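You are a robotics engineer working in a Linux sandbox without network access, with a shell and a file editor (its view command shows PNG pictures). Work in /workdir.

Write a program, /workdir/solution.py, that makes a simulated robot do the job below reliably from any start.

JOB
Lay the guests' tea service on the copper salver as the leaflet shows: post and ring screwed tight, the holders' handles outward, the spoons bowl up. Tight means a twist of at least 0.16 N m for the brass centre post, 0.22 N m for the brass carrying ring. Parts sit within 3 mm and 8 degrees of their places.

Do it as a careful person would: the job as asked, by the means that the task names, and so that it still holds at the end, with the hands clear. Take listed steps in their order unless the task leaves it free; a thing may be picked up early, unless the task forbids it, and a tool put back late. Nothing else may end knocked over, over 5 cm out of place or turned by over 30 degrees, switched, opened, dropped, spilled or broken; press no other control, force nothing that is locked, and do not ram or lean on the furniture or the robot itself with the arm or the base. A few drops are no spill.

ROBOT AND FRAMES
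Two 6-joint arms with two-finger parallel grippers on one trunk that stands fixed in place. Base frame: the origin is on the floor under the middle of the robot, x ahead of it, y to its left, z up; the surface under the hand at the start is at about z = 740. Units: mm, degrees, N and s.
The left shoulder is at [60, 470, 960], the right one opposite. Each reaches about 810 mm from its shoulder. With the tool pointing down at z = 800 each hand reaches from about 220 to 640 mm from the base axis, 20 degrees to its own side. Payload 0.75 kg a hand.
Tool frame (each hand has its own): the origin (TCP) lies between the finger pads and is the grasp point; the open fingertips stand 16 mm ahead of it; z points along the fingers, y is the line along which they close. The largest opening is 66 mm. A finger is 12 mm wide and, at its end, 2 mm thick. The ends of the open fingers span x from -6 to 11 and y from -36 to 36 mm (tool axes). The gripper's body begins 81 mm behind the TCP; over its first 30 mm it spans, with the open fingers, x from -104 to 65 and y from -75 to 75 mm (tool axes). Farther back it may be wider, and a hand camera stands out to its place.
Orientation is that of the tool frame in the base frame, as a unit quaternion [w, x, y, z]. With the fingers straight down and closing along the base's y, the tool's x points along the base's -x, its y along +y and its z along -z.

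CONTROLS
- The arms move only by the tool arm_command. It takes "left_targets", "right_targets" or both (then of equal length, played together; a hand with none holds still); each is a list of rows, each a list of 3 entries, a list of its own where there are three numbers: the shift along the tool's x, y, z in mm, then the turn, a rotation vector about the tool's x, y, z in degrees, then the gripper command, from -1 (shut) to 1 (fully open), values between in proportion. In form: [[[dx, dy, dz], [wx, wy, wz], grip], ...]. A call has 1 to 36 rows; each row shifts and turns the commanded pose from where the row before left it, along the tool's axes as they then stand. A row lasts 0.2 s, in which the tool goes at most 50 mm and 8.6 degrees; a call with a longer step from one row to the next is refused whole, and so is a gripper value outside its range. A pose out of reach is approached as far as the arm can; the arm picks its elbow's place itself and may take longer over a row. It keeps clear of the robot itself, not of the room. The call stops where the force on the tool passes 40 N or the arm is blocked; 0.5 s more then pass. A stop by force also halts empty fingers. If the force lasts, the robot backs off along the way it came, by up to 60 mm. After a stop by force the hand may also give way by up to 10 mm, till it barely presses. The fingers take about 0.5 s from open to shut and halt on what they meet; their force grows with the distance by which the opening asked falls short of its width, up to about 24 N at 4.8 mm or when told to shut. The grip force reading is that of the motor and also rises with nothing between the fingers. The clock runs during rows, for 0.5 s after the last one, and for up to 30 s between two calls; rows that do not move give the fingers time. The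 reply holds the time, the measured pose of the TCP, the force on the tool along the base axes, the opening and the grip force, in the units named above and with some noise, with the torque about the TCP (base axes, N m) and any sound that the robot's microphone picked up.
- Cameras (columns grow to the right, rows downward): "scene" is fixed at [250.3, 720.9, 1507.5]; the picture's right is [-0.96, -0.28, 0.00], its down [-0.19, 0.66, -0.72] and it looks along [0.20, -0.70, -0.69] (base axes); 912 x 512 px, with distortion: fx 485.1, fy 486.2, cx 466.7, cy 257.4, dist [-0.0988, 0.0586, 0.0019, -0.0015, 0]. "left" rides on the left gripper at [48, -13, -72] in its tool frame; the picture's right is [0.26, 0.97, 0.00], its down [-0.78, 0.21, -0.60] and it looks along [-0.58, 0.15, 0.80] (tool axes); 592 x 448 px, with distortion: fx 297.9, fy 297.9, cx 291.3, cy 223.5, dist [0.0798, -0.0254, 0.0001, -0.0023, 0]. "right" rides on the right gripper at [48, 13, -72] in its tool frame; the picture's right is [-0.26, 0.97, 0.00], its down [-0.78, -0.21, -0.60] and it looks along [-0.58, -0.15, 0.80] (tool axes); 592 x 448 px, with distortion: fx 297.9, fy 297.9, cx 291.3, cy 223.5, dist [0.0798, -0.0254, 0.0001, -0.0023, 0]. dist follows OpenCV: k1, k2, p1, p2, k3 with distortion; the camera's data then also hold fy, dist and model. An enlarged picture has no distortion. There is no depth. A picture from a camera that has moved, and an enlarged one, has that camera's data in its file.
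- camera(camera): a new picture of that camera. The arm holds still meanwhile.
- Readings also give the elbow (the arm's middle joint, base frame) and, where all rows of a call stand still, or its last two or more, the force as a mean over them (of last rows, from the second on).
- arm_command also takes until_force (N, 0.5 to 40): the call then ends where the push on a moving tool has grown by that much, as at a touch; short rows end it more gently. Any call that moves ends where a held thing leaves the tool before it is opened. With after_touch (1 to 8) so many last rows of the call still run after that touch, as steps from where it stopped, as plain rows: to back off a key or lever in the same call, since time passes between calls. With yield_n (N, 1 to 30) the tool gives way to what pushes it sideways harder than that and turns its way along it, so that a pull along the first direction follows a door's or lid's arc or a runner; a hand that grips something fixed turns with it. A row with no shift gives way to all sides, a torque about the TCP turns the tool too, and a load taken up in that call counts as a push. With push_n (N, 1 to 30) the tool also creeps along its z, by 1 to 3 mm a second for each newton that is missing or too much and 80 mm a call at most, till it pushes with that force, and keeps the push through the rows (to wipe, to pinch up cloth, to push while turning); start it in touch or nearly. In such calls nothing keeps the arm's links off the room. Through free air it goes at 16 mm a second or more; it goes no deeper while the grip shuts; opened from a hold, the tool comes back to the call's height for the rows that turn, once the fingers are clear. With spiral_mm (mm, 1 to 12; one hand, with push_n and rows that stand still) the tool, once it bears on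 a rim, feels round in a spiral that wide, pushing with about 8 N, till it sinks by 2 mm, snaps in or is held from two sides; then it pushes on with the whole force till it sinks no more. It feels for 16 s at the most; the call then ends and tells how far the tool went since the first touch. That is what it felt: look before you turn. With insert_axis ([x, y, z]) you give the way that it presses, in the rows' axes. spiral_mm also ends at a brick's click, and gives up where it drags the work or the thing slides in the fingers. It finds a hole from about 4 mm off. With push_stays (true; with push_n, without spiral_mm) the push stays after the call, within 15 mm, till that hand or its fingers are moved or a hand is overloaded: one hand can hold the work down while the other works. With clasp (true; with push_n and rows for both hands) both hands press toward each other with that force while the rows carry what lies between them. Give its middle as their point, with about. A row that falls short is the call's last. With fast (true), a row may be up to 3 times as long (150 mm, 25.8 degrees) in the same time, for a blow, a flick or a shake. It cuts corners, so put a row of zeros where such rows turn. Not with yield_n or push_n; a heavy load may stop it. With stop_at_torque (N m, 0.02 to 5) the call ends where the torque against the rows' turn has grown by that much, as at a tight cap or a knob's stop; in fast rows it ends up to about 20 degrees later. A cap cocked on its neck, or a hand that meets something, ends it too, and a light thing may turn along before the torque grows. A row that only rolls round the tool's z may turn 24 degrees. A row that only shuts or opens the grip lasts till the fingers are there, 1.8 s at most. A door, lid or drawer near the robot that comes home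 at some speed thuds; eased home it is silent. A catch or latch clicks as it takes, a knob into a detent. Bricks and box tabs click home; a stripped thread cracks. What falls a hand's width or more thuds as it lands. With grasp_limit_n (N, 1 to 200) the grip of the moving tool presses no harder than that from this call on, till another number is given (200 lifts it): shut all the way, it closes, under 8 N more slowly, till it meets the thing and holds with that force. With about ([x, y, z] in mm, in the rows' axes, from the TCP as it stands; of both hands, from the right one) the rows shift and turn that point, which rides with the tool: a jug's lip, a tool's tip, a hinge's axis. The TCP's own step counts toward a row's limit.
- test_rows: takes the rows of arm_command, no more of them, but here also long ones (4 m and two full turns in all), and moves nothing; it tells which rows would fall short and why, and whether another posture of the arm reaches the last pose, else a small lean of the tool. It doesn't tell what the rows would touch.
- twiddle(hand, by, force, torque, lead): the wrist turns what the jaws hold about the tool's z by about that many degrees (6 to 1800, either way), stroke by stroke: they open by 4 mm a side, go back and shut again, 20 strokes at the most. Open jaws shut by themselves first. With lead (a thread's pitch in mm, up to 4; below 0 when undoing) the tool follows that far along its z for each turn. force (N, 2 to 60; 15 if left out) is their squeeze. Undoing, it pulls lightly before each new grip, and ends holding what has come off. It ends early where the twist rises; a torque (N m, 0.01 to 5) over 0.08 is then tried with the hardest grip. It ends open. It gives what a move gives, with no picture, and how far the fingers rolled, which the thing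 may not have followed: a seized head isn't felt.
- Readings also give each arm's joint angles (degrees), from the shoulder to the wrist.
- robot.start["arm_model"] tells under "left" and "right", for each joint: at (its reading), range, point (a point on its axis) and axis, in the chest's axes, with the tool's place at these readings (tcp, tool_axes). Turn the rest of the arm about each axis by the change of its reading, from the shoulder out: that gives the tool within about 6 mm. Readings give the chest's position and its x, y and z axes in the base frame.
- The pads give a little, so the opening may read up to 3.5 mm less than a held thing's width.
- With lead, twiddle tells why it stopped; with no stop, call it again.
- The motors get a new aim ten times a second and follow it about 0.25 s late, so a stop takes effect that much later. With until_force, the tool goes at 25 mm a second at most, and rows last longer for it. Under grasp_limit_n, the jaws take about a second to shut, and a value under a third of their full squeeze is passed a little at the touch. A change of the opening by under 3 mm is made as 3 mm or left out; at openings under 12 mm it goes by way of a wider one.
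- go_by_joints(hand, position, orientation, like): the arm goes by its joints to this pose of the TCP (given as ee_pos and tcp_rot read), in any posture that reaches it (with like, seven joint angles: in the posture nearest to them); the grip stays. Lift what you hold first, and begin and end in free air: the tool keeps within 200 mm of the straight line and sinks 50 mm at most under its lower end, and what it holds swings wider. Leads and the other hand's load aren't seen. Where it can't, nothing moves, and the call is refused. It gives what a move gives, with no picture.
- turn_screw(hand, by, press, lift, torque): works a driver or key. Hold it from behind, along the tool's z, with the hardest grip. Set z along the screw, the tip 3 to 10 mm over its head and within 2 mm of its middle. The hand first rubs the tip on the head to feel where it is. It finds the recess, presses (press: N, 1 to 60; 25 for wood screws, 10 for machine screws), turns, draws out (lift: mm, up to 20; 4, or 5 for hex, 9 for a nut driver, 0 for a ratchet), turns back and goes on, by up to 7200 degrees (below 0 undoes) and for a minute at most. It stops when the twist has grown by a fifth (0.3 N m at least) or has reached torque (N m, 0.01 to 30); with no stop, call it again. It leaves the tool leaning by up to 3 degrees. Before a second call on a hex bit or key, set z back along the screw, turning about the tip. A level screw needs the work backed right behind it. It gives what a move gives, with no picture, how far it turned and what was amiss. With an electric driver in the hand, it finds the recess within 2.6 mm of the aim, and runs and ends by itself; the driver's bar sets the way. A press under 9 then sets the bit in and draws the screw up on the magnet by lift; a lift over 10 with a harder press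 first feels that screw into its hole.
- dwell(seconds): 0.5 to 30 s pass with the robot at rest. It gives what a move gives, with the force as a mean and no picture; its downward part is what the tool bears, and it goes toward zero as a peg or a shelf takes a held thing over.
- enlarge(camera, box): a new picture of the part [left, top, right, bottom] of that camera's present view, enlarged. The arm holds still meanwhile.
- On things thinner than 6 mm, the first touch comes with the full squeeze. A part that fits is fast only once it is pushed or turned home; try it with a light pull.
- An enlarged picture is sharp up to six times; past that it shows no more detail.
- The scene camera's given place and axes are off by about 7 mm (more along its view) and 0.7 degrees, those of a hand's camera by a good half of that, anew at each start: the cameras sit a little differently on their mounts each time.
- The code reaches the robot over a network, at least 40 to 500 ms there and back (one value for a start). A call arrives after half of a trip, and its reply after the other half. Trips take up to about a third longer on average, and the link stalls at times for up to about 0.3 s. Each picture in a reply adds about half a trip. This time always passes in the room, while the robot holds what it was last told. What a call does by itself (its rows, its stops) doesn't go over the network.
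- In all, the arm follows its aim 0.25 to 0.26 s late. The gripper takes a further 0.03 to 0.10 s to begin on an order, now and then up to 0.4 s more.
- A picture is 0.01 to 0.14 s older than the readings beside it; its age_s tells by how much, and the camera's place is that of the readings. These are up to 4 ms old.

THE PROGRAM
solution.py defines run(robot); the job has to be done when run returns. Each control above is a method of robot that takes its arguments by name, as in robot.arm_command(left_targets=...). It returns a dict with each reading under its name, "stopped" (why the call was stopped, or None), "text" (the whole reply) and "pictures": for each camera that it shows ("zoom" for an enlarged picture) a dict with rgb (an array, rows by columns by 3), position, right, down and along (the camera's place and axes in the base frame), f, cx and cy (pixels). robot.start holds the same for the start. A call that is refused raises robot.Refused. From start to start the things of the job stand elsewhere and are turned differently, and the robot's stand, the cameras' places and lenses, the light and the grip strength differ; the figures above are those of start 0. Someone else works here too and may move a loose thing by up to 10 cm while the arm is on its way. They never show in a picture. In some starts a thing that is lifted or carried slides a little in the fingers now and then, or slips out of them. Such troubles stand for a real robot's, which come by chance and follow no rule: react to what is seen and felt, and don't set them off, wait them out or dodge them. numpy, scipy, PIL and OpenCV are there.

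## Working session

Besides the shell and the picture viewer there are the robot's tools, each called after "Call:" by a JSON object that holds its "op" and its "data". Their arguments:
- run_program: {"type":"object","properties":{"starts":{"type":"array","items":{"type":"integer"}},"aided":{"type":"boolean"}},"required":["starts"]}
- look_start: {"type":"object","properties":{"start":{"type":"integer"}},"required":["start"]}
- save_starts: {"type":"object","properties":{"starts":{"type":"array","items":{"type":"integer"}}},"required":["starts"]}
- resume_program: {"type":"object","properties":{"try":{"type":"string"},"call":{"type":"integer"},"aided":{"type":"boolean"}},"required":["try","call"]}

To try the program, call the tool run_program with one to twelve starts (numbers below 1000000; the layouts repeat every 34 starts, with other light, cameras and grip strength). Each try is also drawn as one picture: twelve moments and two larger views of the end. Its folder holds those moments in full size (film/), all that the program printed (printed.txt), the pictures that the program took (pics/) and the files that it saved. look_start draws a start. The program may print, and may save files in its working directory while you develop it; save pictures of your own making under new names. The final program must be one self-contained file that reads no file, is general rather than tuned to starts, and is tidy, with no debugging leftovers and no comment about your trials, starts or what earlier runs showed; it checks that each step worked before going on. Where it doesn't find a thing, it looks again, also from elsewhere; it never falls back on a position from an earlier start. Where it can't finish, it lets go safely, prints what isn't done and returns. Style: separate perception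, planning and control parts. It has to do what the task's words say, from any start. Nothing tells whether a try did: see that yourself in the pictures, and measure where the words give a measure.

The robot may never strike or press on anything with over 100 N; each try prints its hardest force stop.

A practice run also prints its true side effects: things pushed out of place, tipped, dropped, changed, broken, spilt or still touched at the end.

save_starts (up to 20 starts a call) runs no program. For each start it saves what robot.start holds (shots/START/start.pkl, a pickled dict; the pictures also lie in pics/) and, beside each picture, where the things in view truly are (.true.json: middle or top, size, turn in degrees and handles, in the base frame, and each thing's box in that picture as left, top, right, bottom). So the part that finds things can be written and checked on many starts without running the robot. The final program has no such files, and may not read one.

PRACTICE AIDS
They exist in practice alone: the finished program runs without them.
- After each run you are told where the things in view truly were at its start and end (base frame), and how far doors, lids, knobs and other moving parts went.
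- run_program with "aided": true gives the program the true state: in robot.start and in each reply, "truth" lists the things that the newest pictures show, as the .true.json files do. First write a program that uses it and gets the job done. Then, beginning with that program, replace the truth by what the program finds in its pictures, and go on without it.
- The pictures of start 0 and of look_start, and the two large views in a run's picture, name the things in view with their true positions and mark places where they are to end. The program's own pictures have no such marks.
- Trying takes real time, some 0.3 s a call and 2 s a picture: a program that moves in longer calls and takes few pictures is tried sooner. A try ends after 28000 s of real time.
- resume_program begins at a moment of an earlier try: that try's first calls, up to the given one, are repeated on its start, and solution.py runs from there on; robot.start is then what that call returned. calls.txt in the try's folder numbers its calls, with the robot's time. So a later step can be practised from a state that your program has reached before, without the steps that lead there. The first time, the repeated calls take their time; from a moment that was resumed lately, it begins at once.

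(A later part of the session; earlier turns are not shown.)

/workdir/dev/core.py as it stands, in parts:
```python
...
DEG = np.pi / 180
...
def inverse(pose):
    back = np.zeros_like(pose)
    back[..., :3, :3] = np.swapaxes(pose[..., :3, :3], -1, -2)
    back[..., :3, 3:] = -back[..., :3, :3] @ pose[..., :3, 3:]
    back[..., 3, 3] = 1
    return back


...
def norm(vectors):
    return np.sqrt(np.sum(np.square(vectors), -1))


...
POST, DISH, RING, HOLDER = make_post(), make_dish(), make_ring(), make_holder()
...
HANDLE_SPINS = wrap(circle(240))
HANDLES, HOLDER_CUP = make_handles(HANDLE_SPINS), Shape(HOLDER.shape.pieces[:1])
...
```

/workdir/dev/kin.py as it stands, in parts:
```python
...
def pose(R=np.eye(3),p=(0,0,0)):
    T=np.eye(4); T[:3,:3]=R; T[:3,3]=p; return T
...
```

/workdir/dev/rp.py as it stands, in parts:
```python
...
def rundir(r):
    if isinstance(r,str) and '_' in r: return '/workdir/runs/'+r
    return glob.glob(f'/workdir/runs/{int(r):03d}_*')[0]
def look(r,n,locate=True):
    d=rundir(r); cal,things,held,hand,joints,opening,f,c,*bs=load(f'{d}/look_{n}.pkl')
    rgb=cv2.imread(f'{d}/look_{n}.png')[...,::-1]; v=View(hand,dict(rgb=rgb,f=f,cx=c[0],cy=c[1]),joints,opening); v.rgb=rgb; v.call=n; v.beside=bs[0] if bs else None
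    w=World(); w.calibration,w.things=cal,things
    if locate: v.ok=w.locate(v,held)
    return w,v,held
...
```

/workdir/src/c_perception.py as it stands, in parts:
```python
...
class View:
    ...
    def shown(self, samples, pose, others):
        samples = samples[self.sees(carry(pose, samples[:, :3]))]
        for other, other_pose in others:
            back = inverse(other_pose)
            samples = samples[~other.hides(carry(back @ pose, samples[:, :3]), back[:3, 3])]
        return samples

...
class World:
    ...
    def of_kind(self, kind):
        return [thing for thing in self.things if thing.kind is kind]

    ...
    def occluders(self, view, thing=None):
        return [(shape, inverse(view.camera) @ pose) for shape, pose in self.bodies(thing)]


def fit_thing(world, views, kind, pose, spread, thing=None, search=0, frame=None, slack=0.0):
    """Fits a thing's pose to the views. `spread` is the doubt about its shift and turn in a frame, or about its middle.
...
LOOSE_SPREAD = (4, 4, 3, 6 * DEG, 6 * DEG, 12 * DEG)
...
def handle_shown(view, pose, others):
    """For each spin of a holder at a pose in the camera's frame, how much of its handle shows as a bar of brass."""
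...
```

```bash
cd /workdir; sed -n 290,562p src/f_job.py
```

```text
            arrived = tool is not None
            self.measure_held(arrived)
            release = plan_release(Clutter(self.world), arm.hand, self.grasp, places(), tool)
            if release is None:
                raise Setback(f"there is no way to put the {self.held.kind.name} down")
            place, pose = release
            tool, foot = pose @ self.grasp.pose, self.in_hand[:3, 3]
            hover = within_reach(arm.hand, shift(z=place.depth + HOVER) @ tool, foot)[0]
            if arrived and alike(arm.tool, hover, 7, 4 * DEG):
                return place, pose
            if alike(arm.tool, hover, 18, 15 * DEG):
                arm.slide(hover, point=foot)
            else:
                self.go(self.reach(hover))
        raise Setback(f"the {self.held.kind.name} doesn't come to rest over its place")

    def lower(self, place, pose):
        """Lowers the held thing into its place, step by step. Returns by how much it stays too high."""
        arm, foot, tool = self.arm, self.in_hand[:3, 3], pose @ self.grasp.pose

        def height():
            return carry(arm.tool, foot)[2] - pose[2, 3]

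        entry = shift(z=max(place.depth - 1, 0)) @ tool
        poised = arm.way_along(entry[None], foot)[0]
        poised[1] -= 8 / lever_of(arm.hand, poised)
        arm.follow(poised, SLOW)
        goal = max(place.depth - 6, -PRESS)
        arm.dip(entry, foot, max(place.depth - 1, 0) - goal)
        stalls = 0
        while stalls < 2 and (goal > -PRESS or height() > 1.5):
            stalls = stalls + 1 if height() > goal + 3.5 else 0
            goal = max(goal if stalls else height() - 10, -PRESS)
            arm.slide(shift(z=goal) @ tool, SLOW, foot, 2 * DEG, pressing=True)
        return height()

    def beside_socket(self, place):
        """Whether the held thing is a spoon that has gone down beside its socket rather than into it."""
        if self.held.kind is not SPOON or not place.depth:
            return False
        self.measure_held(True)
        return norm((carry(self.arm.tool @ self.in_hand, place.depth * UP) - place.pose[:3, 3])[:2]) > 6.5

    def put(self, places):
        """Sets the held thing into the first of the places that it can go in, feeling about if it catches on the rim."""
        for nudge in ((0, 0), (0, 0), (1.3, 0), (0, 1.3), (-1.3, 0), (0, -1.3)):
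            place, pose = self.bring(places)
            height = self.lower(place, shift(*nudge) @ pose)
            self.world.calibration.loosen_salver(1.5 * (place.name is not None))
            if height < 3 + THREAD_DEPTH * (place.skew_cost > 0) and not self.beside_socket(place):
                self.held.place = place.name
                return
            self.lift(place.depth - height)
        raise Setback(f"the {self.held.kind.name} doesn't go in")

    def screw(self):
        """Screws the held thing home stroke by stroke, pressing down so that the salver doesn't turn along."""
        arm, thing, torques = self.arm, self.held, [0.0] * 7
        for _ in range(MOST_STROKES):
            posture, runout = arm.reading, self.grasp.runout
            end = min(posture[5] + (2 * np.arcsin(3.5 / runout) if runout > 3.5 else np.inf), JOINT_HIGH[5])
            while arm.reading[5] < end - 6 * DEG and arm.gap > self.grasp.width - 4:
                snug = max(torques[-4:]) > SNUG
                torques.append(arm.twist(posture, min(end - arm.reading[5], (5 if snug else 22) * DEG), 9 if snug else 4))
                thing.tight = tight_enough(torques, TIGHT[thing.kind])
                if thing.tight:
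                    return
            self.regrip()
        raise Setback(f"the {thing.kind.name} doesn't get tight")

    def regrip(self):
        """Lets go of a thing on its thread, winds the wrist back and takes hold again."""
        arm, thing = self.arm, self.held
        self.let_go(FULL_OPENING - 10)
        room = arm.reading[5] - JOINT_LOW[5]
        arm.roll(-(room - room % thing.kind.period if thing.kind.period else room))
        self.world.calibration.loosen_salver(1.5)
        self.sight(thing)
        seat = self.world.calibration.salver() @ LAYOUT[thing.kind][0]
        seat = shift(*seat[:3, 3] + UP * np.clip(thing.pose[2, 3] - seat[2, 3], 0, THREAD_DEPTH))
        spins = yaw_of(thing.pose) + (np.array([0, np.pi]) if thing.kind.period else circle(360))
        self.grasp = grasps_of(thing.kind)[grasps_of(thing.kind).runout.argmin()]
        tools = seat @ turn(Z, spins) @ self.grasp.pose
        self.close_on(thing, tools[norm(to_step(inverse(arm.tool) @ tools)[:, 3:]).argmin()])

    def let_go(self, opening=None):
        """Opens the fingers on the held thing, which is then thought to be where it was."""
        arm, thing = self.arm, self.held
        arm.relax()
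        thing.pose, self.held = arm.tool @ self.in_hand, None
        self.world.things.append(thing)
        arm.set_opening(opening or self.grasp.opening)

    def withdraw(self):
        """Draws the open fingers back from a thing."""
        grasp, self.grasp = self.grasp, None
        self.arm.slide(self.arm.tool @ shift(z=-grasp.back))
        self.arm.set_opening(max(grasp.opening, 40))

    def leave(self):
        """Lets go of the held thing, draws back, and looks where it has come to sit."""
        thing = self.held
        self.let_go()
        self.withdraw()
        self.sight(thing)
        thing.place = self.world.place_of(thing)

    def draw_salver(self, hand, tool, pull):
        """Slides the salver by the `pull`, with the tool at a pose on one of its tubes."""
        self.use(hand)
        arm, salver = self.arm, self.world.calibration.salver()
        arm.opening = PULL_OPENING
        self.go(self.reach(tool @ shift(z=-PULL_BACK)))
        self.look()
        if not alike(salver, self.world.calibration.salver(), 5, 3 * DEG):
            raise Setback("the salver isn't where it was")
        arm.slide(tool, SLOW)
        arm.settle(tool, tolerances=(1.5, 1.5, 1.5))
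        start = arm.tool
        try:
            arm.set_opening(0)
            if arm.empty:
                raise Setback("the fingers didn't close on the salver's tube")
            arm.slide(shift(*pull) @ start, SLOW)
        finally:
            self.world.push_salver((arm.tool - start)[:3, 3] * [1, 1, 0])
            arm.relax()
            arm.set_opening(PULL_OPENING)
            arm.slide(arm.tool @ shift(z=-PULL_BACK))
        self.look()

    def candidates(self, kind, name):
        """The thing that sits in a place, if one does, or else those that may be put there: first what is in the way."""
        seated, loose = self.world.at_place(kind, name), [thing for thing in self.world.of_kind(kind) if thing.place is None]
        return [seated] if seated else [thing for thing in loose if self.world.on_salver(thing)] or loose

    def fill(self, kind, name):
        """One move towards having a thing of the kind sit in the place of that name, and tight if it has a thread.

        What is stacked on the thing is first set aside.
        """
        things = self.candidates(kind, name)
        cover = next(filter(None, map(self.world.cover_of, things)), None)
        if cover:
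            cover.place = None
            self.transfer([cover], lambda: stopovers(self.world, cover)[0])
        elif things:
            self.transfer(things, lambda: next(place for place in places_for(self.world, kind) if place.name == name))
        else:
            raise Setback(f"no {kind.name} is to be seen")

    def transfer(self, things, goal):
        """Takes one of the things to the place that `goal` gives, or else to a stopover on the way there."""
        def places():
            first = plan.via or goal()
            if plan.tipping:
                first.allow_tipping()
            return [first] + stopovers(self.world, thing)

        kind, plan = things[0].kind, None
        for close in (np.inf, CLOSE_COST):
            plan = plan or plan_transfer(self.world, things, goal(), self.penalties, close)
        if plan is None:
            self.penalties.clear()
            raise Setback(f"there is no way to move the {kind.name}")
        thing, depth = plan.thing, origin_of(self.world, plan.thing).depth
        try:
            self.close_on(thing, self.approach(plan))
            if thing.place is None:
                (self.draw_out if thing.socketed else self.lift)(depth)
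                self.put(places)
            if kind in TIGHT and thing.place is not None and plan.grasp.coaxial:
                self.screw()
            self.leave()
            if plan.via:
                thing.place = None
            elif thing.place is None and goal().name is not None:
                raise Setback(f"the {kind.name} doesn't sit in its place")
        except Setback:
            self.penalties[thing, plan.hand] = self.penalties.get((thing, plan.hand), 0) + plan.misgivings()
            raise

    def recover(self):
        """Frees the working hand after a setback: what it still holds is set down, and it draws back."""
        arm, thing = self.arm, self.held
        if thing and arm.empty:
            self.traces.append(carry(arm.tool @ self.in_hand, thing.kind.shape.centre))
            self.held = None
        elif thing:
            moved = (arm.tool @ self.in_hand - thing.pose)[:3, 3]
            guided = STILL_SOCKETED if thing.socketed else origin_of(self.world, thing).depth + 3
            if thing.place is None and norm(moved[:2]) < 8 and moved[2] < guided:
                arm.slide(shift(z=-moved[2]) @ arm.tool, SLOW)
            elif thing.place is None:
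                if self.astray:
                    self.overview()
                self.put(lambda: stopovers(self.world, thing) + last_resorts(self.world, thing, arm.tool @ self.in_hand))
            self.leave()
        if self.grasp:
            self.withdraw()
        if self.astray:
            self.overview()

    def inspect(self, slack):
        """Looks the salver over from several sides; what is out of place, with that slack, is then due again.

        A glass hardly shows under its lid, which tells where it is.
        """
        self.world.views.clear()
        centre = carry(inverse(self.world.calibration.mat()), self.world.calibration.salver()[:3, 3])[:2]
        self.scan(centre - 100, centre + 100, 2.2)
        gone = []
        for thing in self.world.movable():
            if not self.world.on_salver(thing) or thing.kind is GLASS and self.world.cover_of(thing):
                continue
            matches = measure(self.world, self.world.views, thing)
            if presence(matches) > SEEN:
                thing.place = self.world.place_of(thing, slack)
            elif presence(matches) < ABSENT and matches[:, 1].sum() > 80:
                gone.append(thing)
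        self.lose(gone)

    def due(self):
        """The kinds and the names of the places that are still to be done, in the leaflet's order."""
        sitting = {(thing.kind, thing.place) for thing in self.world.things if thing.tight or thing.kind not in TIGHT}
        return [(kind, place.name) for kind in KINDS for place in places_for(self.world, kind) if (kind, place.name) not in sitting]

    def lay(self):
        """Works through the leaflet, and starts a step anew where it goes wrong.

        The salver is inspected at the end, and more strictly before the holders are filled.
        """
        tries, unchecked = collections.Counter(), None
        while self.due() or unchecked:
            kind, name = (self.due() or [(None, None)])[0]
            tries[kind, name] += 1
            if tries[kind, name] > MOST_TRIES:
                return
            try:
                self.recover()
                while self.uncalibrated:
                    self.find_salver(self.uncalibrated[0])
                if self.traces or kind and not self.candidates(kind, name):
                    self.search()
                if kind is None or kind is GLASS and unchecked is HOLDER:
                    self.inspect(0.9 if kind else 1.25)
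                    unchecked = None
                elif tries[SALVER] < MOST_PULLS and (pull := plan_pull(self.world)):
                    tries[SALVER] += 1
                    self.draw_salver(*pull)
                elif (kind, name) in self.due():
                    unchecked = kind
                    self.fill(kind, name)
            except MISHAPS as mishap:
                print(f"Setback: {mishap}.")

    def finish(self):
        """Leaves the hands empty and clear."""
        for _ in range(3):
            try:
                self.recover()
                self.park(self.arm)
                return
            except MISHAPS as mishap:
                print(f"Setback: {mishap}.")


def run(robot):
    job = Job(robot)
    job.lay()
    job.finish()
    undone = collections.Counter(kind.name for kind, _ in job.due())
    print("Not done: " + ", ".join(f"{count} x {name}" for name, count in undone.items()) if undone else "The service is laid.")
```

```bash
cd /workdir; cat dev/t83.py; cat dev/rp.py; cat dev/ed.py; cat dev/harness.py
```

```text
from rp import *
import re
for r in sys.argv[1:]:
    L=open(rundir(r)+'/out.txt').read().split('\n')
    for i,l in enumerate(L):
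        m=re.match(r'\[(\d+) .*(refine|seated) (holder|lid|glass|dish|post) \[([^\]]*)\] t(\S+)',l)
        if not m or not ('locate' in L[i-1] and 'True' in L[i-1]) or not 1.5<float(m.group(5))<25: continue
        n=int(m.group(1)); kind={k.name:k for k in KINDS}[m.group(3)]
        w,v,held=look(r,n); at=np.array(m.group(4).split(),float)
        if not w.of_kind(kind): continue
        t=min(w.of_kind(kind),key=lambda t:norm(t.pose[:3,3]-at))
        if norm(t.pose[:3,3]-at)>15: continue
        seated=m.group(2)=='seated'
        p,mf=fit_oriented(w,[v],kind,t.pose,(2,2,3,3*DEG,3*DEG,6*DEG) if seated else LOOSE_SPREAD,t,300)
        z=MAT_Z+LAYOUT[kind][0,2,3] if (seated or w.on_salver(t)) else w.level(t.middle)
        flat=shift(*carry(t.pose,kind.height/2*UP)[:2],z)@turn(Z,yaw_of(t.pose))
        q,mr=fit_oriented(w,[v],kind,flat,RESTING_SPREAD,t,300)
        print(r[-2:],n,m.group(2),kind.name,'log t',m.group(5),'before',pstr(t.pose),'| free',pstr(p),round(support(mf),2),round(presence(mf),2),'| flat',pstr(q),round(support(mr),2),round(presence(mr),2),flush=True)
# replay helpers: from rp import *
import sys,os,glob
exec(open('/workdir/dev/core.py').read()); exec(open('/workdir/dev/harness.py').read())
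sys.path.insert(0,'/workdir'); from montage import montage
def rundir(r):
    if isinstance(r,str) and '_' in r: return '/workdir/runs/'+r
    return glob.glob(f'/workdir/runs/{int(r):03d}_*')[0]
def look(r,n,locate=True):
    d=rundir(r); cal,things,held,hand,joints,opening,f,c,*bs=load(f'{d}/look_{n}.pkl')
    rgb=cv2.imread(f'{d}/look_{n}.png')[...,::-1]; v=View(hand,dict(rgb=rgb,f=f,cx=c[0],cy=c[1]),joints,opening); v.rgb=rgb; v.call=n; v.beside=bs[0] if bs else None
    w=World(); w.calibration,w.things=cal,things
    if locate: v.ok=w.locate(v,held)
    return w,v,held
def looks(r): return sorted(int(f.split('_')[-1][:-4]) for f in glob.glob(rundir(r)+'/look_*.pkl'))
def crop(im,v,p,half,k):
    u=(v.project(carry(inverse(v.camera),p))*k).astype(int); x0=int(np.clip(u[0]-half,0,max(0,im.shape[1]-2*half))); y0=int(np.clip(u[1]-half,0,max(0,im.shape[0]-2*half))); return im[y0:y0+2*half,x0:x0+2*half]
def survey(r,lo,hi):
    vs=[]
    for n in looks(r):
        if lo<=n<=hi:
            w,v,held=look(r,n); vs.append((v,w.calibration.mat()))
    for v,m in vs: v.camera=w.calibration.mat()@inverse(m)@v.camera
    w.views=[v for v,m in vs]; return w

def sub(path, old, new):
    path = '/workdir/src/' + {p[0]: p for p in __import__('os').listdir('/workdir/src')}[path] if len(path) == 1 else path
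    s = open(path).read()
    assert s.count(old) == 1, (path, old, s.count(old))
    open(path, 'w').write(s.replace(old, new))
def block(path, start, end, new):
    """replace from the start marker up to (not including) the end marker"""
    path = '/workdir/src/' + {p[0]: p for p in __import__('os').listdir('/workdir/src')}[path] if len(path) == 1 else path
    s = open(path).read()
    assert s.count(start) == 1, (path, start, s.count(start))
    a = s.index(start); b = s.index(end, a + len(start)) if end else len(s)
    open(path, 'w').write(s[:a] + new + s[b:])
# ---------------------------------------------------------------- dev harness
import sys, pickle, time, io, traceback, os
np.set_printoptions(suppress=True, linewidth=220, precision=2)
class _P(pickle.Pickler):
    def persistent_id(s, o):
        if isinstance(o, Kind): return 'kind:' + o.name
        if isinstance(o, Tap): return 'robot'
class _U(pickle.Unpickler):
    def persistent_load(s, i): return s.robot if i == 'robot' else {k.name: k for k in KINDS}[i[5:]]
    def find_class(s, m, n): return globals()[n] if n in ('Job','World','Arm','Thing','Calibration','View','Grasp','Place','Transfer') else super().find_class(m, n)
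def dump(o, f):
    for c in (Job, World, Arm, Thing, Calibration, View, Grasp, Place, Transfer):
        c.__module__ = 'devmod'; setattr(sys.modules.setdefault('devmod', type(sys)('devmod')), c.__name__, c)
    with open(f, 'wb') as h: _P(h).dump(o)
def load(f, robot=None):
    u = _U(open(f, 'rb')); u.robot = robot; return u.load()
class Tap:
    def __init__(s, robot): s.robot, s.start, s.Refused, s.n, s.last, s.t, s.verbose = robot, robot.start, robot.Refused, 0, robot.start, 0, False
    def __getattr__(s, name):
        def call(**k):
            s.n += 1
            r = getattr(s.robot, name)(**k)
            if 'time_s' in r: s.last, s.t = r, r['time_s']
            if r.get('pictures'): s.pic = list(r['pictures'].values())[0]
            if r.get('stopped') or 'sound' in r or 'heard' in r.get('text', '') or s.verbose: log('  !', name, r.get('stopped'), [l for l in r['text'].split('\n') if not l.startswith(('left', 'right', 'chest', 'time'))])
            return r
        return call
TAP = None
def log(*a): print(f'[{TAP.n} {TAP.t:.0f}s {time.process_time():.0f}c]' if TAP else '', *a, flush=True)
def pstr(p): return f'{p[:3,3].round(1)} t{tilt_of(p)/DEG:.1f} y{yaw_of(p)/DEG:.0f}'
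def sstr(p): return to_step(p) / [1, 1, 1, DEG, DEG, DEG]
def wrap_fn(owner, name, after=None, before=None):
    f = getattr(owner, name) if owner else globals()[name]
    def g(*a, **k):
        if before: before(*a, **k)
        r = f(*a, **k)
        if after: after(r, *a, **k)
        return r
    setattr(owner, name, g) if owner else globals().__setitem__(name, g)
def overlay(view, rgb, items, k=1.5):
    im = cv2.resize(np.ascontiguousarray(rgb[..., ::-1]), None, fx=k, fy=k, interpolation=cv2.INTER_CUBIC); b = inverse(view.camera)
    for shape, pose, col in items:
        s = view.visible_edges(shape, b @ pose, [(a, b @ c) for a, c, _ in items if c is not pose], 6 / k)
        for p in view.project(carry(b @ pose, s[:, :3])): cv2.circle(im, tuple((((p + .5) * k - .5) * 16).astype(int).tolist()), 11, col, -1, cv2.LINE_AA, 4)
    return im
def world_items(w): return [(SALVER, w.calibration.salver(), (255, 0, 255)), (MAT, w.calibration.mat(), (255, 0, 255))] + [(t.kind.shape, t.pose, (0, 255, 0)) for t in w.things]
def checkpoint(job, extra=None):
    v, job.world.views = job.world.views, []
    dump((job, extra), f'state_{TAP.n}.pkl'); job.world.views = v; log('checkpoint', TAP.n)
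def trace():
    def pic(v, arm):
        v.call = TAP.n; cv2.imwrite(f'look_{TAP.n}.png', TAP.pic['rgb'][..., ::-1])
    wrap_fn(Arm, 'picture', pic)
    def loc(r, w, v, held=None):
        log(' locate', v.hand, r, 'mat', w.calibration.state[32:] / [1, 1, DEG, 1, 1, DEG], 'trim', sstr(inverse(tool_pose(v.hand, v.joints + w.calibration.joint_errors(v.hand, v.joints))) @ v.tool), 'tool', v.tool[:3, 3].round())
    def loc0(w, v, held=None):
        dump((w.calibration, w.things, held, v.hand, v.joints, v.opening, v.focal, v.centre, v.beside), f'look_{v.call}.pkl')
    wrap_fn(World, 'locate', loc, loc0)
    wrap_fn(None, 'refine', lambda r, w, vs, kind, pose, *a, **k: log('  refine', kind.name, pstr(r[0]), 'moved', (r[0][:3, 3] - pose[:3, 3]).round(1), 'sup', round(support(r[1]), 2), 'pre', round(presence(r[1]), 2), r[1][:, 1].round()))
    last = {}
    wrap_fn(None, 'fit_thing', lambda r, *a, **k: last.update(m=r[1], p=r[0]))
    wrap_fn(None, 'fit_held', lambda r, w, v, kind, ih: log('  held', kind.name, *(('change', sstr(r @ inverse(ih)).round(1), 'foot', r[:3, 3].round(1), 'dfoot', (r - ih)[:3, 3].round(1), pstr(v[0].tool @ r)) if r is not None else ('NOT SEEN',)), 'sup', round(support(last['m']), 2), 'pre', round(presence(last['m']), 2), last['m'][:, 1].round(), 'gap', v[0].opening))
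    wrap_fn(None, 'fit_seated', lambda r, w, vs, kind, pose, *a, **k: log('  seated', kind.name, pstr(r[0]), 'moved', (r[0][:3, 3] - pose[:3, 3]).round(1), 'sup', round(support(r[1]), 2), 'pre', round(presence(r[1]), 2), r[1][:, 1].round()))
    wrap_fn(None, 'vanished', lambda r, *a: r and log('  VANISHED', [(t.kind.name, pstr(t.pose)) for t in r]))
    wrap_fn(None, 'recognise', lambda r, w, lo, hi, le, a: log('RECOGNISE', lo, hi, le, a, len(w.views), 'views; missing', [k.name for k in w.missing()], *([f'\n    T {t.kind.name} {t.middle.round()} t{tilt_of(t.pose)/DEG:.0f} {t.place}' for t in w.things if not hasattr(t, 'told') and not setattr(t, 'told', 1)])))
    def po(r, w, t, *a):
        l = min(inverse(w.calibration.salver() @ LAYOUT[t.kind]) @ t.pose, key=lambda p: norm(p[:3, 3])); h = t.kind.height / 2 * UP
        log('PLACE', t.kind.name, r, 'off', (carry(l, h) - h).round(1), f'tilt {tilt_of(l)/DEG:.1f} yaw {yaw_of(l)/DEG:.0f}')
    wrap_fn(World, 'place_of', po)
    wrap_fn(Job, 'fill', None, lambda job, kind, name: (checkpoint(job), log('FILL', kind.name, name)))
    wrap_fn(Setback, '__init__', lambda r, s, m: log('SETBACK', m))
    def sl(r, arm, tool, speed=STEADY, point=TCP, *a, **k):
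        log('   slide', speed, 'err', carry(arm.tool, point) - carry(tool, point), sstr(inverse(tool) @ arm.tool)[3:], 'F', arm.readings['wrist_force'])
    wrap_fn(Arm, 'slide', sl)
    n0 = [0]
    wrap_fn(Arm, 'settle', lambda r, arm, tool, point=TCP, *a, **k: log('   settle', TAP.n - n0[0], 'err', carry(arm.tool, point) - carry(tool, point)), lambda *a, **k: n0.__setitem__(0, TAP.n))
    wrap_fn(Arm, 'dip', lambda r, arm, tool, point, b: log('   dip err', carry(arm.tool, point) - carry(tool, point), 'F', arm.readings['wrist_force']))
    wrap_fn(Arm, 'twist', lambda r, arm, ax, ang, p: log('   twist', round(ang / DEG), p, r, 'roll', round(arm.reading[5] / DEG), arm.tool[:3, 3], 'F', arm.readings['wrist_force'], arm.gap))
    wrap_fn(Job, 'close_on', lambda r, job, t, tool: t.kind in TIGHT and log('  runout', job.grasp.runout.round(1), job.grasp.pose[:3, 3]))
    wrap_fn(Job, 'inspect', None, lambda job, *a: (checkpoint(job), log('FILL inspect')))
    wrap_fn(None, 'plan_pull', lambda r, w: log('plan pull', r and (r[0], r[1][:3, 3], r[2])))
    wrap_fn(None, 'plan_watch', lambda r, w, c, h, j, p, a: log('plan watch', len(r) and (tool_pose(h, r[0]) @ CAMERA_MOUNT[h])[:3, 3] - p[:3, 3], a))
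    wrap_fn(Job, 'beside_socket', lambda r, job, p: job.held.kind is SPOON and log('  LOWER beside', r, (carry(job.arm.tool @ job.in_hand, p.depth * UP) - p.pose[:3, 3])[:2]))
    wrap_fn(Job, 'draw_out', lambda r, job, d: log('  DRAWN'))
    wrap_fn(Job, 'lower', lambda r, *a: log('  LOWER short', round(r, 1)))
    wrap_fn(Arm, 'set_opening', lambda r, arm, o, *a, **k: log('   grip', o, 'gap', arm.gap, arm.readings['grasp_force']))
    wrap_fn(None, 'plan_transfer', lambda r, *a: log('plan', r and (r.thing.kind.name, pstr(r.thing.pose), r.hand, round(r.cost, 1), r.via and r.via.pose[:3, 3])))
    wrap_fn(None, 'plan_grip', lambda r, w, p, *a: log(' grip', r and (r[0], 'w', grasps_of(p.thing.kind)[r[0]].width, r[1][:3, 3], r[1][:3, 2])))
    wrap_fn(None, 'plan_release', lambda r, c, h, g, *a: log(' release', r and (r[0].name, pstr(r[1]), (r[1] @ g.pose)[:3, 2])))
def trace_follow():
    st={}
    def b(arm,way,*a,**k): st['q']=arm.joints; st['r']=arm.reading; st['t']=TAP.t
    def a(r,arm,way,speed,*a,**k):
        g=np.atleast_2d(way)[-1]; log('      f',round(speed),'want',(g-st['q'])/DEG,'err',(arm.joints-g)/DEG)
    wrap_fn(Arm,'follow',a,b)
true_run = run
def resume(robot, path):
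    job, _ = load(path, robot); job.uncalibrated = []
    job.lay(); job.finish(); log('DUE', [(k.name, n) for k, n in job.due()])
def main(robot): true_run(robot)
def run(robot):
    global TAP
    sys.stdout = open('out.txt', 'w'); TAP = Tap(robot); trace()
    try: main(TAP)
    except Exception: traceback.print_exc(file=sys.stdout)
    log('end')
```

```bash
cd /workdir; grep -n "HANDLE" src/*.py; sed -n '/^def make_holder/,/^def make_glass/p' src/b_models.py; sed -n '/^HANDLE_SPINS/,+8p' src/b_models.py
```

```text
src/b_models.py:248:HANDLE_BENDS = [(28, 16.8), (43.8, 18.4), (48.3, 22.7), (48.3, 35.8), (43.8, 40.2), (28, 39.1)]
src/b_models.py:256:    bar = np.vstack([line((a[0], 0, a[1]), (b[0], 0, b[1]))[:-1] for a, b in zip(HANDLE_BENDS, HANDLE_BENDS[1:])])
src/b_models.py:265:    handle = [rod(a, b, 2.4) for a, b in zip(HANDLE_BENDS, HANDLE_BENDS[1:])]
src/b_models.py:344:HANDLE_SPINS = wrap(circle(240))
src/b_models.py:345:HANDLES, HOLDER_CUP = make_handles(HANDLE_SPINS), Shape(HOLDER.shape.pieces[:1])
src/c_perception.py:546:    samples = view.shown(HANDLES, pose, others + [(HOLDER_CUP, pose)])
src/c_perception.py:548:        return np.zeros(len(HANDLE_SPINS))
src/c_perception.py:555:    return np.bincount(samples[:, 7].astype(int), np.clip(merits, -0.3, 1) * samples[:, 6], len(HANDLE_SPINS))
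src/c_perception.py:564:    scores += bool(thing) * 0.5 * np.exp(-0.5 * (HANDLE_SPINS / (15 * DEG)) ** 2)
src/c_perception.py:565:    return fit_thing(world, views, kind, pose @ turn(Z, HANDLE_SPINS[scores.argmax()]), (*spread[:5], 2 * DEG), thing, slack=slack)
def make_holder():
    body = [(0, 0), (20, 0), (20, 9.2), (28, 9.2), (28, 42)]
    handle = [rod(a, b, 2.4) for a, b in zip(HANDLE_BENDS, HANDLE_BENDS[1:])]
    walls = [Site([26.7 * np.cos(a), 26.7 * np.sin(a), 37], 2.6, [a, a + np.pi], 6, 1.5, 1.0, slack=3.0, spare=13)
             for a in np.outer([1, -1], [90, 120, 135, 145, 150, 155, 160]).ravel() * DEG]
    return Kind("holder", 4, [Piece(body + [(26.4, 42), (25.5, 40.7), (25.5, 13), (0, 13)])] + handle,
                [Site((0, 0, 31), 56, circle(24)), Site((0, 0, 36), 56, circle(24), 6, 0.4)] + walls, (0, 90, 180), 2 * np.pi,
                bulk=[Piece(body + [(25.4, 42)])] + handle)


def make_glass():
HANDLE_SPINS = wrap(circle(240))
HANDLES, HOLDER_CUP = make_handles(HANDLE_SPINS), Shape(HOLDER.shape.pieces[:1])
```

```bash
cd /workdir; sed -n 246,262p src/b_models.py; grep -n -B3 -A12 "^\[478 \|^\[512 " runs/038_start59/out.txt | cut -c1-220 | head -70
```

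```text
HANDLE_BENDS = [(28, 16.8), (43.8, 18.4), (48.3, 22.7), (48.3, 35.8), (43.8, 40.2), (28, 39.1)]


def make_handles(spins):
    """Samples along the middle of a holder's handle, turned by each of the spins: point, tangent, weight, spin's number.

    The upper part weighs more, as the lower one mirrors the copper.
    """
    bar = np.vstack([line((a[0], 0, a[1]), (b[0], 0, b[1]))[:-1] for a, b in zip(HANDLE_BENDS, HANDLE_BENDS[1:])])
    bar = bar[bar[:, 0] > 30]
    weights = np.where(bar[:, 2] > 30, 1, 0.3)
    return np.vstack([np.column_stack([carry(pose, bar[:, :3]), carry(pose, bar[:, 3:6]), weights / weights.sum(), np.full(len(bar), i)])
                      for i, pose in enumerate(turn(Z, spins))])


495-[475 710s 74c]    grip 15.6 gap 15.7 0.0
496-[476 711s 75c]    slide 70.0 err [ 0.98 -1.03 -0.4 ] [ 0.37  0.16 -0.16] F [8.8, -7.2, 0.6]
497-[477 712s 75c]    grip 40 gap 39.7 0.1
498:[478 712s 75c]  locate left True mat [433.32  20.12   0.09 -22.55  21.27  -0.11] trim [-0.2  -0.31  0.28  0.08  0.15  0.11] tool [482.  64. 849.]
499:[478 712s 75c]   seated holder [488.4  39.2 755.9] t4.4 y173 moved [-1.2  0.7 -0.1] sup 0.6 pre 1.01 [377.]
500:[478 712s 75c] PLACE holder None off [-1.  -1.3 -0.2] tilt 4.4 yaw 173
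501:[478 712s 75c] SETBACK the holder doesn't sit in its place
502-Setback: the holder doesn't sit in its place.
503:[478 712s 75c] checkpoint 478
504:[478 712s 75c] FILL holder 0
505:[478 712s 99c] plan ('holder', '[488.4  39.2 755.9] t4.4 y173', 'left', np.float64(10.8), array([ 339.32, -176.33,  752.  ]))
506:[478 712s 99c]  grip (np.int64(317), 'w', array(56.), array([491.09,  41.53, 792.46]), array([-0.29, -0.63, -0.72]))
507-[482 747s 99c]  locate left True mat [433.39  20.02   0.08 -22.66  21.82  -0.18] trim [-0.13 -0.18  0.14  0.09 -0.03  0.06] tool [506.  75. 830.]
508-[482 747s 99c]   refine holder [490.4  39.4 755.2] t0.1 y0 moved [ 2.   0.2 -0.6] sup 0.65 pre 1.14 [365.]
509-[482 747s 100c]  grip None
510-[482 747s 100c] SETBACK there is no grip on the holder
511-Setback: there is no grip on the holder.
512-[482 747s 100c] checkpoint 482
513-[482 747s 100c] FILL holder 0
514-[482 747s 100c] plan ('holder', '[490.4  39.4 755.2] t0.1 y0', 'left', np.float64(3.2), None)
515-[482 747s 100c]  grip (np.int64(1440), 'w', array(2.6), array([468.4 ,  54.57, 801.8 ]), array([-0.36, -0.53, -0.77]))
516-[486 752s 101c]  locate left True mat [433.47  19.92   0.08 -22.7   22.2   -0.22] trim [ 0.02 -0.13  0.41  0.08 -0.07  0.08] tool [484.  79. 840.]
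517-[486 752s 101c]   refine holder [490.8  40.1 755.3] t0.3 y0 moved [0.4 0.8 0.1] sup 0.59 pre 1.07 [373.]
518-[486 752s 101c]  grip (np.int64(1440), 'w', array(2.6), array([468.81,  55.34, 801.85]), array([-0.36, -0.52, -0.77]))
--
553-[509 789s 107c]  grip (np.int64(1474), 'w', array(2.6), array([472.29,  62.21, 798.72]), array([-0.37, -0.4 , -0.84]))
554-[510 792s 107c]    slide 70.0 err [0.39 0.45 0.87] [-0.    0.06 -0.06] F [4.6, -3.1, -1.4]
555-[511 793s 107c]    slide 70.0 err [-1.29 -0.16 -0.39] [-0.09 -0.14  0.3 ] F [3.3, -2.5, -0.6]
556:[512 793s 107c]  locate left True mat [433.58  19.79   0.07 -22.83  22.65  -0.36] trim [-0.02  0.49  0.11  0.07 -0.   -0.03] tool [478.  70. 813.]
557:[512 793s 107c]   refine holder [488.8  41.  755.7] t3.1 y104 moved [0.6 0.2 1.4] sup 0.47 pre 0.82 [337.]
558:[512 793s 107c] SETBACK the holder's handle isn't where it was
559-Setback: the holder's handle isn't where it was.
560-[513 796s 107c]    slide 70.0 err [-0.42  0.86  2.43] [-0.02 -0.03 -0.01] F [-1.7, 1.4, -0.3]
561-[514 797s 107c]    grip 40 gap 40.0 0.0
562-[514 797s 107c] checkpoint 514
563-[514 797s 107c] FILL holder 0
564-[514 797s 129c] plan ('holder', '[488.8  41.  755.7] t3.1 y104', 'left', np.float64(11.9), array([ 339.49, -164.62,  752.  ]))
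565-[514 797s 129c]  grip (np.int64(1038), 'w', array(56.), array([492.25,  47.98, 800.13]), array([-0.23, -0.76, -0.61]))
566-[518 829s 130c]  locate left True mat [433.6   19.77   0.06 -22.87  22.87  -0.37] trim [-0.2  -0.02  0.06  0.07  0.02  0.02] tool [504.  89. 838.]
567-[518 829s 130c]   refine holder [490.1  40.1 755.4] t0.4 y-14 moved [ 1.3 -0.8 -0.4] sup 0.68 pre 1.14 [343.]
568-[518 829s 130c]  grip None
569-[518 829s 130c] SETBACK there is no grip on the holder
570-Setback: there is no grip on the holder.
```

```bash
cd /workdir/dev; cat > t84.py <<'EOF'
from rp import *
import re
for r in sys.argv[1:]:
    L=open(rundir(r)+'/out.txt').read().split('\n')
    for i,l in enumerate(L):
        m=re.match(r'\[(\d+) .*(refine|seated) (holder) \[([^\]]*)\] t(\S+) y(\S+)',l)
        if not m or not ('locate' in L[i-1] and 'True' in L[i-1]): continue
        n=int(m.group(1)); kind=HOLDER
        w,v,held=look(r,n); at=np.array(m.group(4).split(),float)
        if not w.of_kind(kind): continue
        t=min(w.of_kind(kind),key=lambda t:norm(t.pose[:3,3]-at))
        if norm(t.pose[:3,3]-at)>15: continue
        p=fit_thing(w,[v],kind,t.pose,(*LOOSE_SPREAD[:5],.3*DEG),t,300)[0]
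        seen=inverse(v.camera)@p; oth=w.occluders(v,t)
        sc=handle_shown(v,seen,oth); s=v.shown(HANDLES,seen,oth+[(HOLDER_CUP,seen)])
        vis=np.bincount(s[:,7].astype(int),s[:,6],len(HANDLE_SPINS))
        near=np.abs(HANDLE_SPINS)<25*DEG
        a=np.where(near,sc,-9).argmax(); b=np.where(near,-9,sc).argmax()
        print(r[-2:],n,m.group(2),'near %4.0f sc %.2f vis %.2f vis0 %.2f | far %4.0f sc %.2f vis %.2f'%(HANDLE_SPINS[a]/DEG,sc[a],vis[a],vis[0],HANDLE_SPINS[b]/DEG,sc[b],vis[b]), '  <<<' if sc[b]>sc[a]+.2 else '',flush=True)
EOF
timeout 500 python3 t84.py 038_start59 038_start62 | awk '{print}' | head -120
```

```text
59 441 refine near    0 sc 0.00 vis 0.00 vis0 0.00 | far   25 sc 0.00 vis 0.00 
59 444 refine near    0 sc 0.00 vis 0.00 vis0 0.00 | far   72 sc 0.17 vis 0.47 
59 455 refine near    0 sc 0.00 vis 0.00 vis0 0.00 | far   75 sc 0.08 vis 0.98 
59 458 refine near   -3 sc 0.04 vis 0.12 vis0 0.05 | far   75 sc 0.14 vis 0.45 
59 478 seated near    0 sc 0.00 vis 0.00 vis0 0.00 | far  172 sc 0.55 vis 1.00   <<<
59 482 refine near   24 sc -0.08 vis 0.85 vis0 0.95 | far -175 sc 0.71 vis 1.00   <<<
59 486 refine near   -2 sc 0.71 vis 1.00 vis0 1.00 | far   45 sc 0.14 vis 1.00 
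59 489 refine near   -2 sc 0.66 vis 1.00 vis0 1.00 | far -154 sc 0.35 vis 0.78 
59 505 seated near   -6 sc 0.73 vis 1.00 vis0 1.00 | far   45 sc 0.25 vis 1.00 
59 509 refine near   -5 sc 0.28 vis 0.66 vis0 0.00 | far  -86 sc 0.35 vis 0.93 
59 512 refine near    0 sc 0.00 vis 0.00 vis0 0.00 | far  -99 sc 0.59 vis 0.92   <<<
59 518 refine near    2 sc -0.19 vis 1.00 vis0 1.00 | far -115 sc 0.67 vis 1.00   <<<
59 522 refine near    3 sc 0.66 vis 1.00 vis0 1.00 | far  -74 sc 0.21 vis 0.44 
59 525 refine near   -3 sc 0.56 vis 1.00 vis0 1.00 | far  -61 sc 0.25 vis 0.27 
59 541 seated near   -8 sc 0.67 vis 1.00 vis0 1.00 | far  -90 sc 0.25 vis 0.44 
59 545 refine near    4 sc 0.52 vis 0.60 vis0 0.05 | far  162 sc 0.00 vis 1.00 
59 548 refine near   18 sc 0.05 vis 0.90 vis0 0.00 | far -114 sc 0.01 vis 0.63 
59 571 seated near    3 sc 0.74 vis 0.95 vis0 0.95 | far -115 sc 0.41 vis 1.00 
59 576 refine near    0 sc 0.77 vis 0.95 vis0 0.95 | far  164 sc 0.09 vis 0.98 
59 579 refine near    0 sc 0.67 vis 0.93 vis0 0.93 | far -159 sc 0.19 vis 1.00 
59 606 seated near    0 sc 0.44 vis 0.93 vis0 0.93 | far  153 sc 0.32 vis 0.98 
59 611 refine near    0 sc 0.96 vis 0.97 vis0 0.97 | far  -50 sc 0.09 vis 0.98 
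59 614 refine near    3 sc 0.81 vis 0.93 vis0 0.93 | far  -34 sc 0.05 vis 0.97 
59 639 seated near    2 sc 0.91 vis 0.93 vis0 0.93 | far  -50 sc 0.04 vis 0.98 
59 655 seated near   -3 sc 0.04 vis 0.35 vis0 0.10 | far   25 sc 0.00 vis 0.00 
62 454 refine near   -5 sc 0.59 vis 0.97 vis0 0.97 | far -178 sc 0.21 vis 0.98 
62 457 refine near    2 sc 0.66 vis 0.73 vis0 0.95 | far  100 sc 0.32 vis 0.75 
62 478 seated near   -3 sc 0.68 vis 1.00 vis0 1.00 | far  -51 sc 0.11 vis 0.97 
62 482 refine near    0 sc 0.00 vis 0.00 vis0 0.00 | far  -33 sc 0.00 vis 0.00 
62 485 refine near    0 sc 0.00 vis 0.00 vis0 0.00 | far  -61 sc 0.05 vis 0.31 
62 507 seated near   11 sc 0.19 vis 0.38 vis0 0.00 | far -142 sc 0.37 vis 1.00 
62 512 refine near   -6 sc 0.99 vis 1.00 vis0 1.00 | far  -34 sc 0.19 vis 1.00 
62 515 refine near    0 sc 0.98 vis 1.00 vis0 1.00 | far  -31 sc 0.12 vis 1.00 
62 529 seated near    0 sc 0.94 vis 1.00 vis0 1.00 | far  -27 sc 0.19 vis 1.00 
62 534 refine near    0 sc 0.77 vis 0.95 vis0 0.95 | far   42 sc 0.19 vis 0.92 
62 537 refine near   -2 sc 0.60 vis 0.93 vis0 0.93 | far   40 sc 0.25 vis 0.88 
62 555 seated near    0 sc 0.73 vis 0.93 vis0 0.93 | far  -51 sc 0.37 vis 0.73 
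62 559 refine near    0 sc 0.68 vis 0.95 vis0 0.95 | far   34 sc 0.27 vis 0.92 
62 562 refine near    0 sc 0.56 vis 0.92 vis0 0.92 | far   40 sc 0.35 vis 0.88 
62 588 seated near    0 sc 0.77 vis 0.93 vis0 0.93 | far   60 sc 0.27 vis 0.92 
62 605 seated near    0 sc 0.93 vis 0.97 vis0 0.97 | far  113 sc 0.22 vis 1.00 
```

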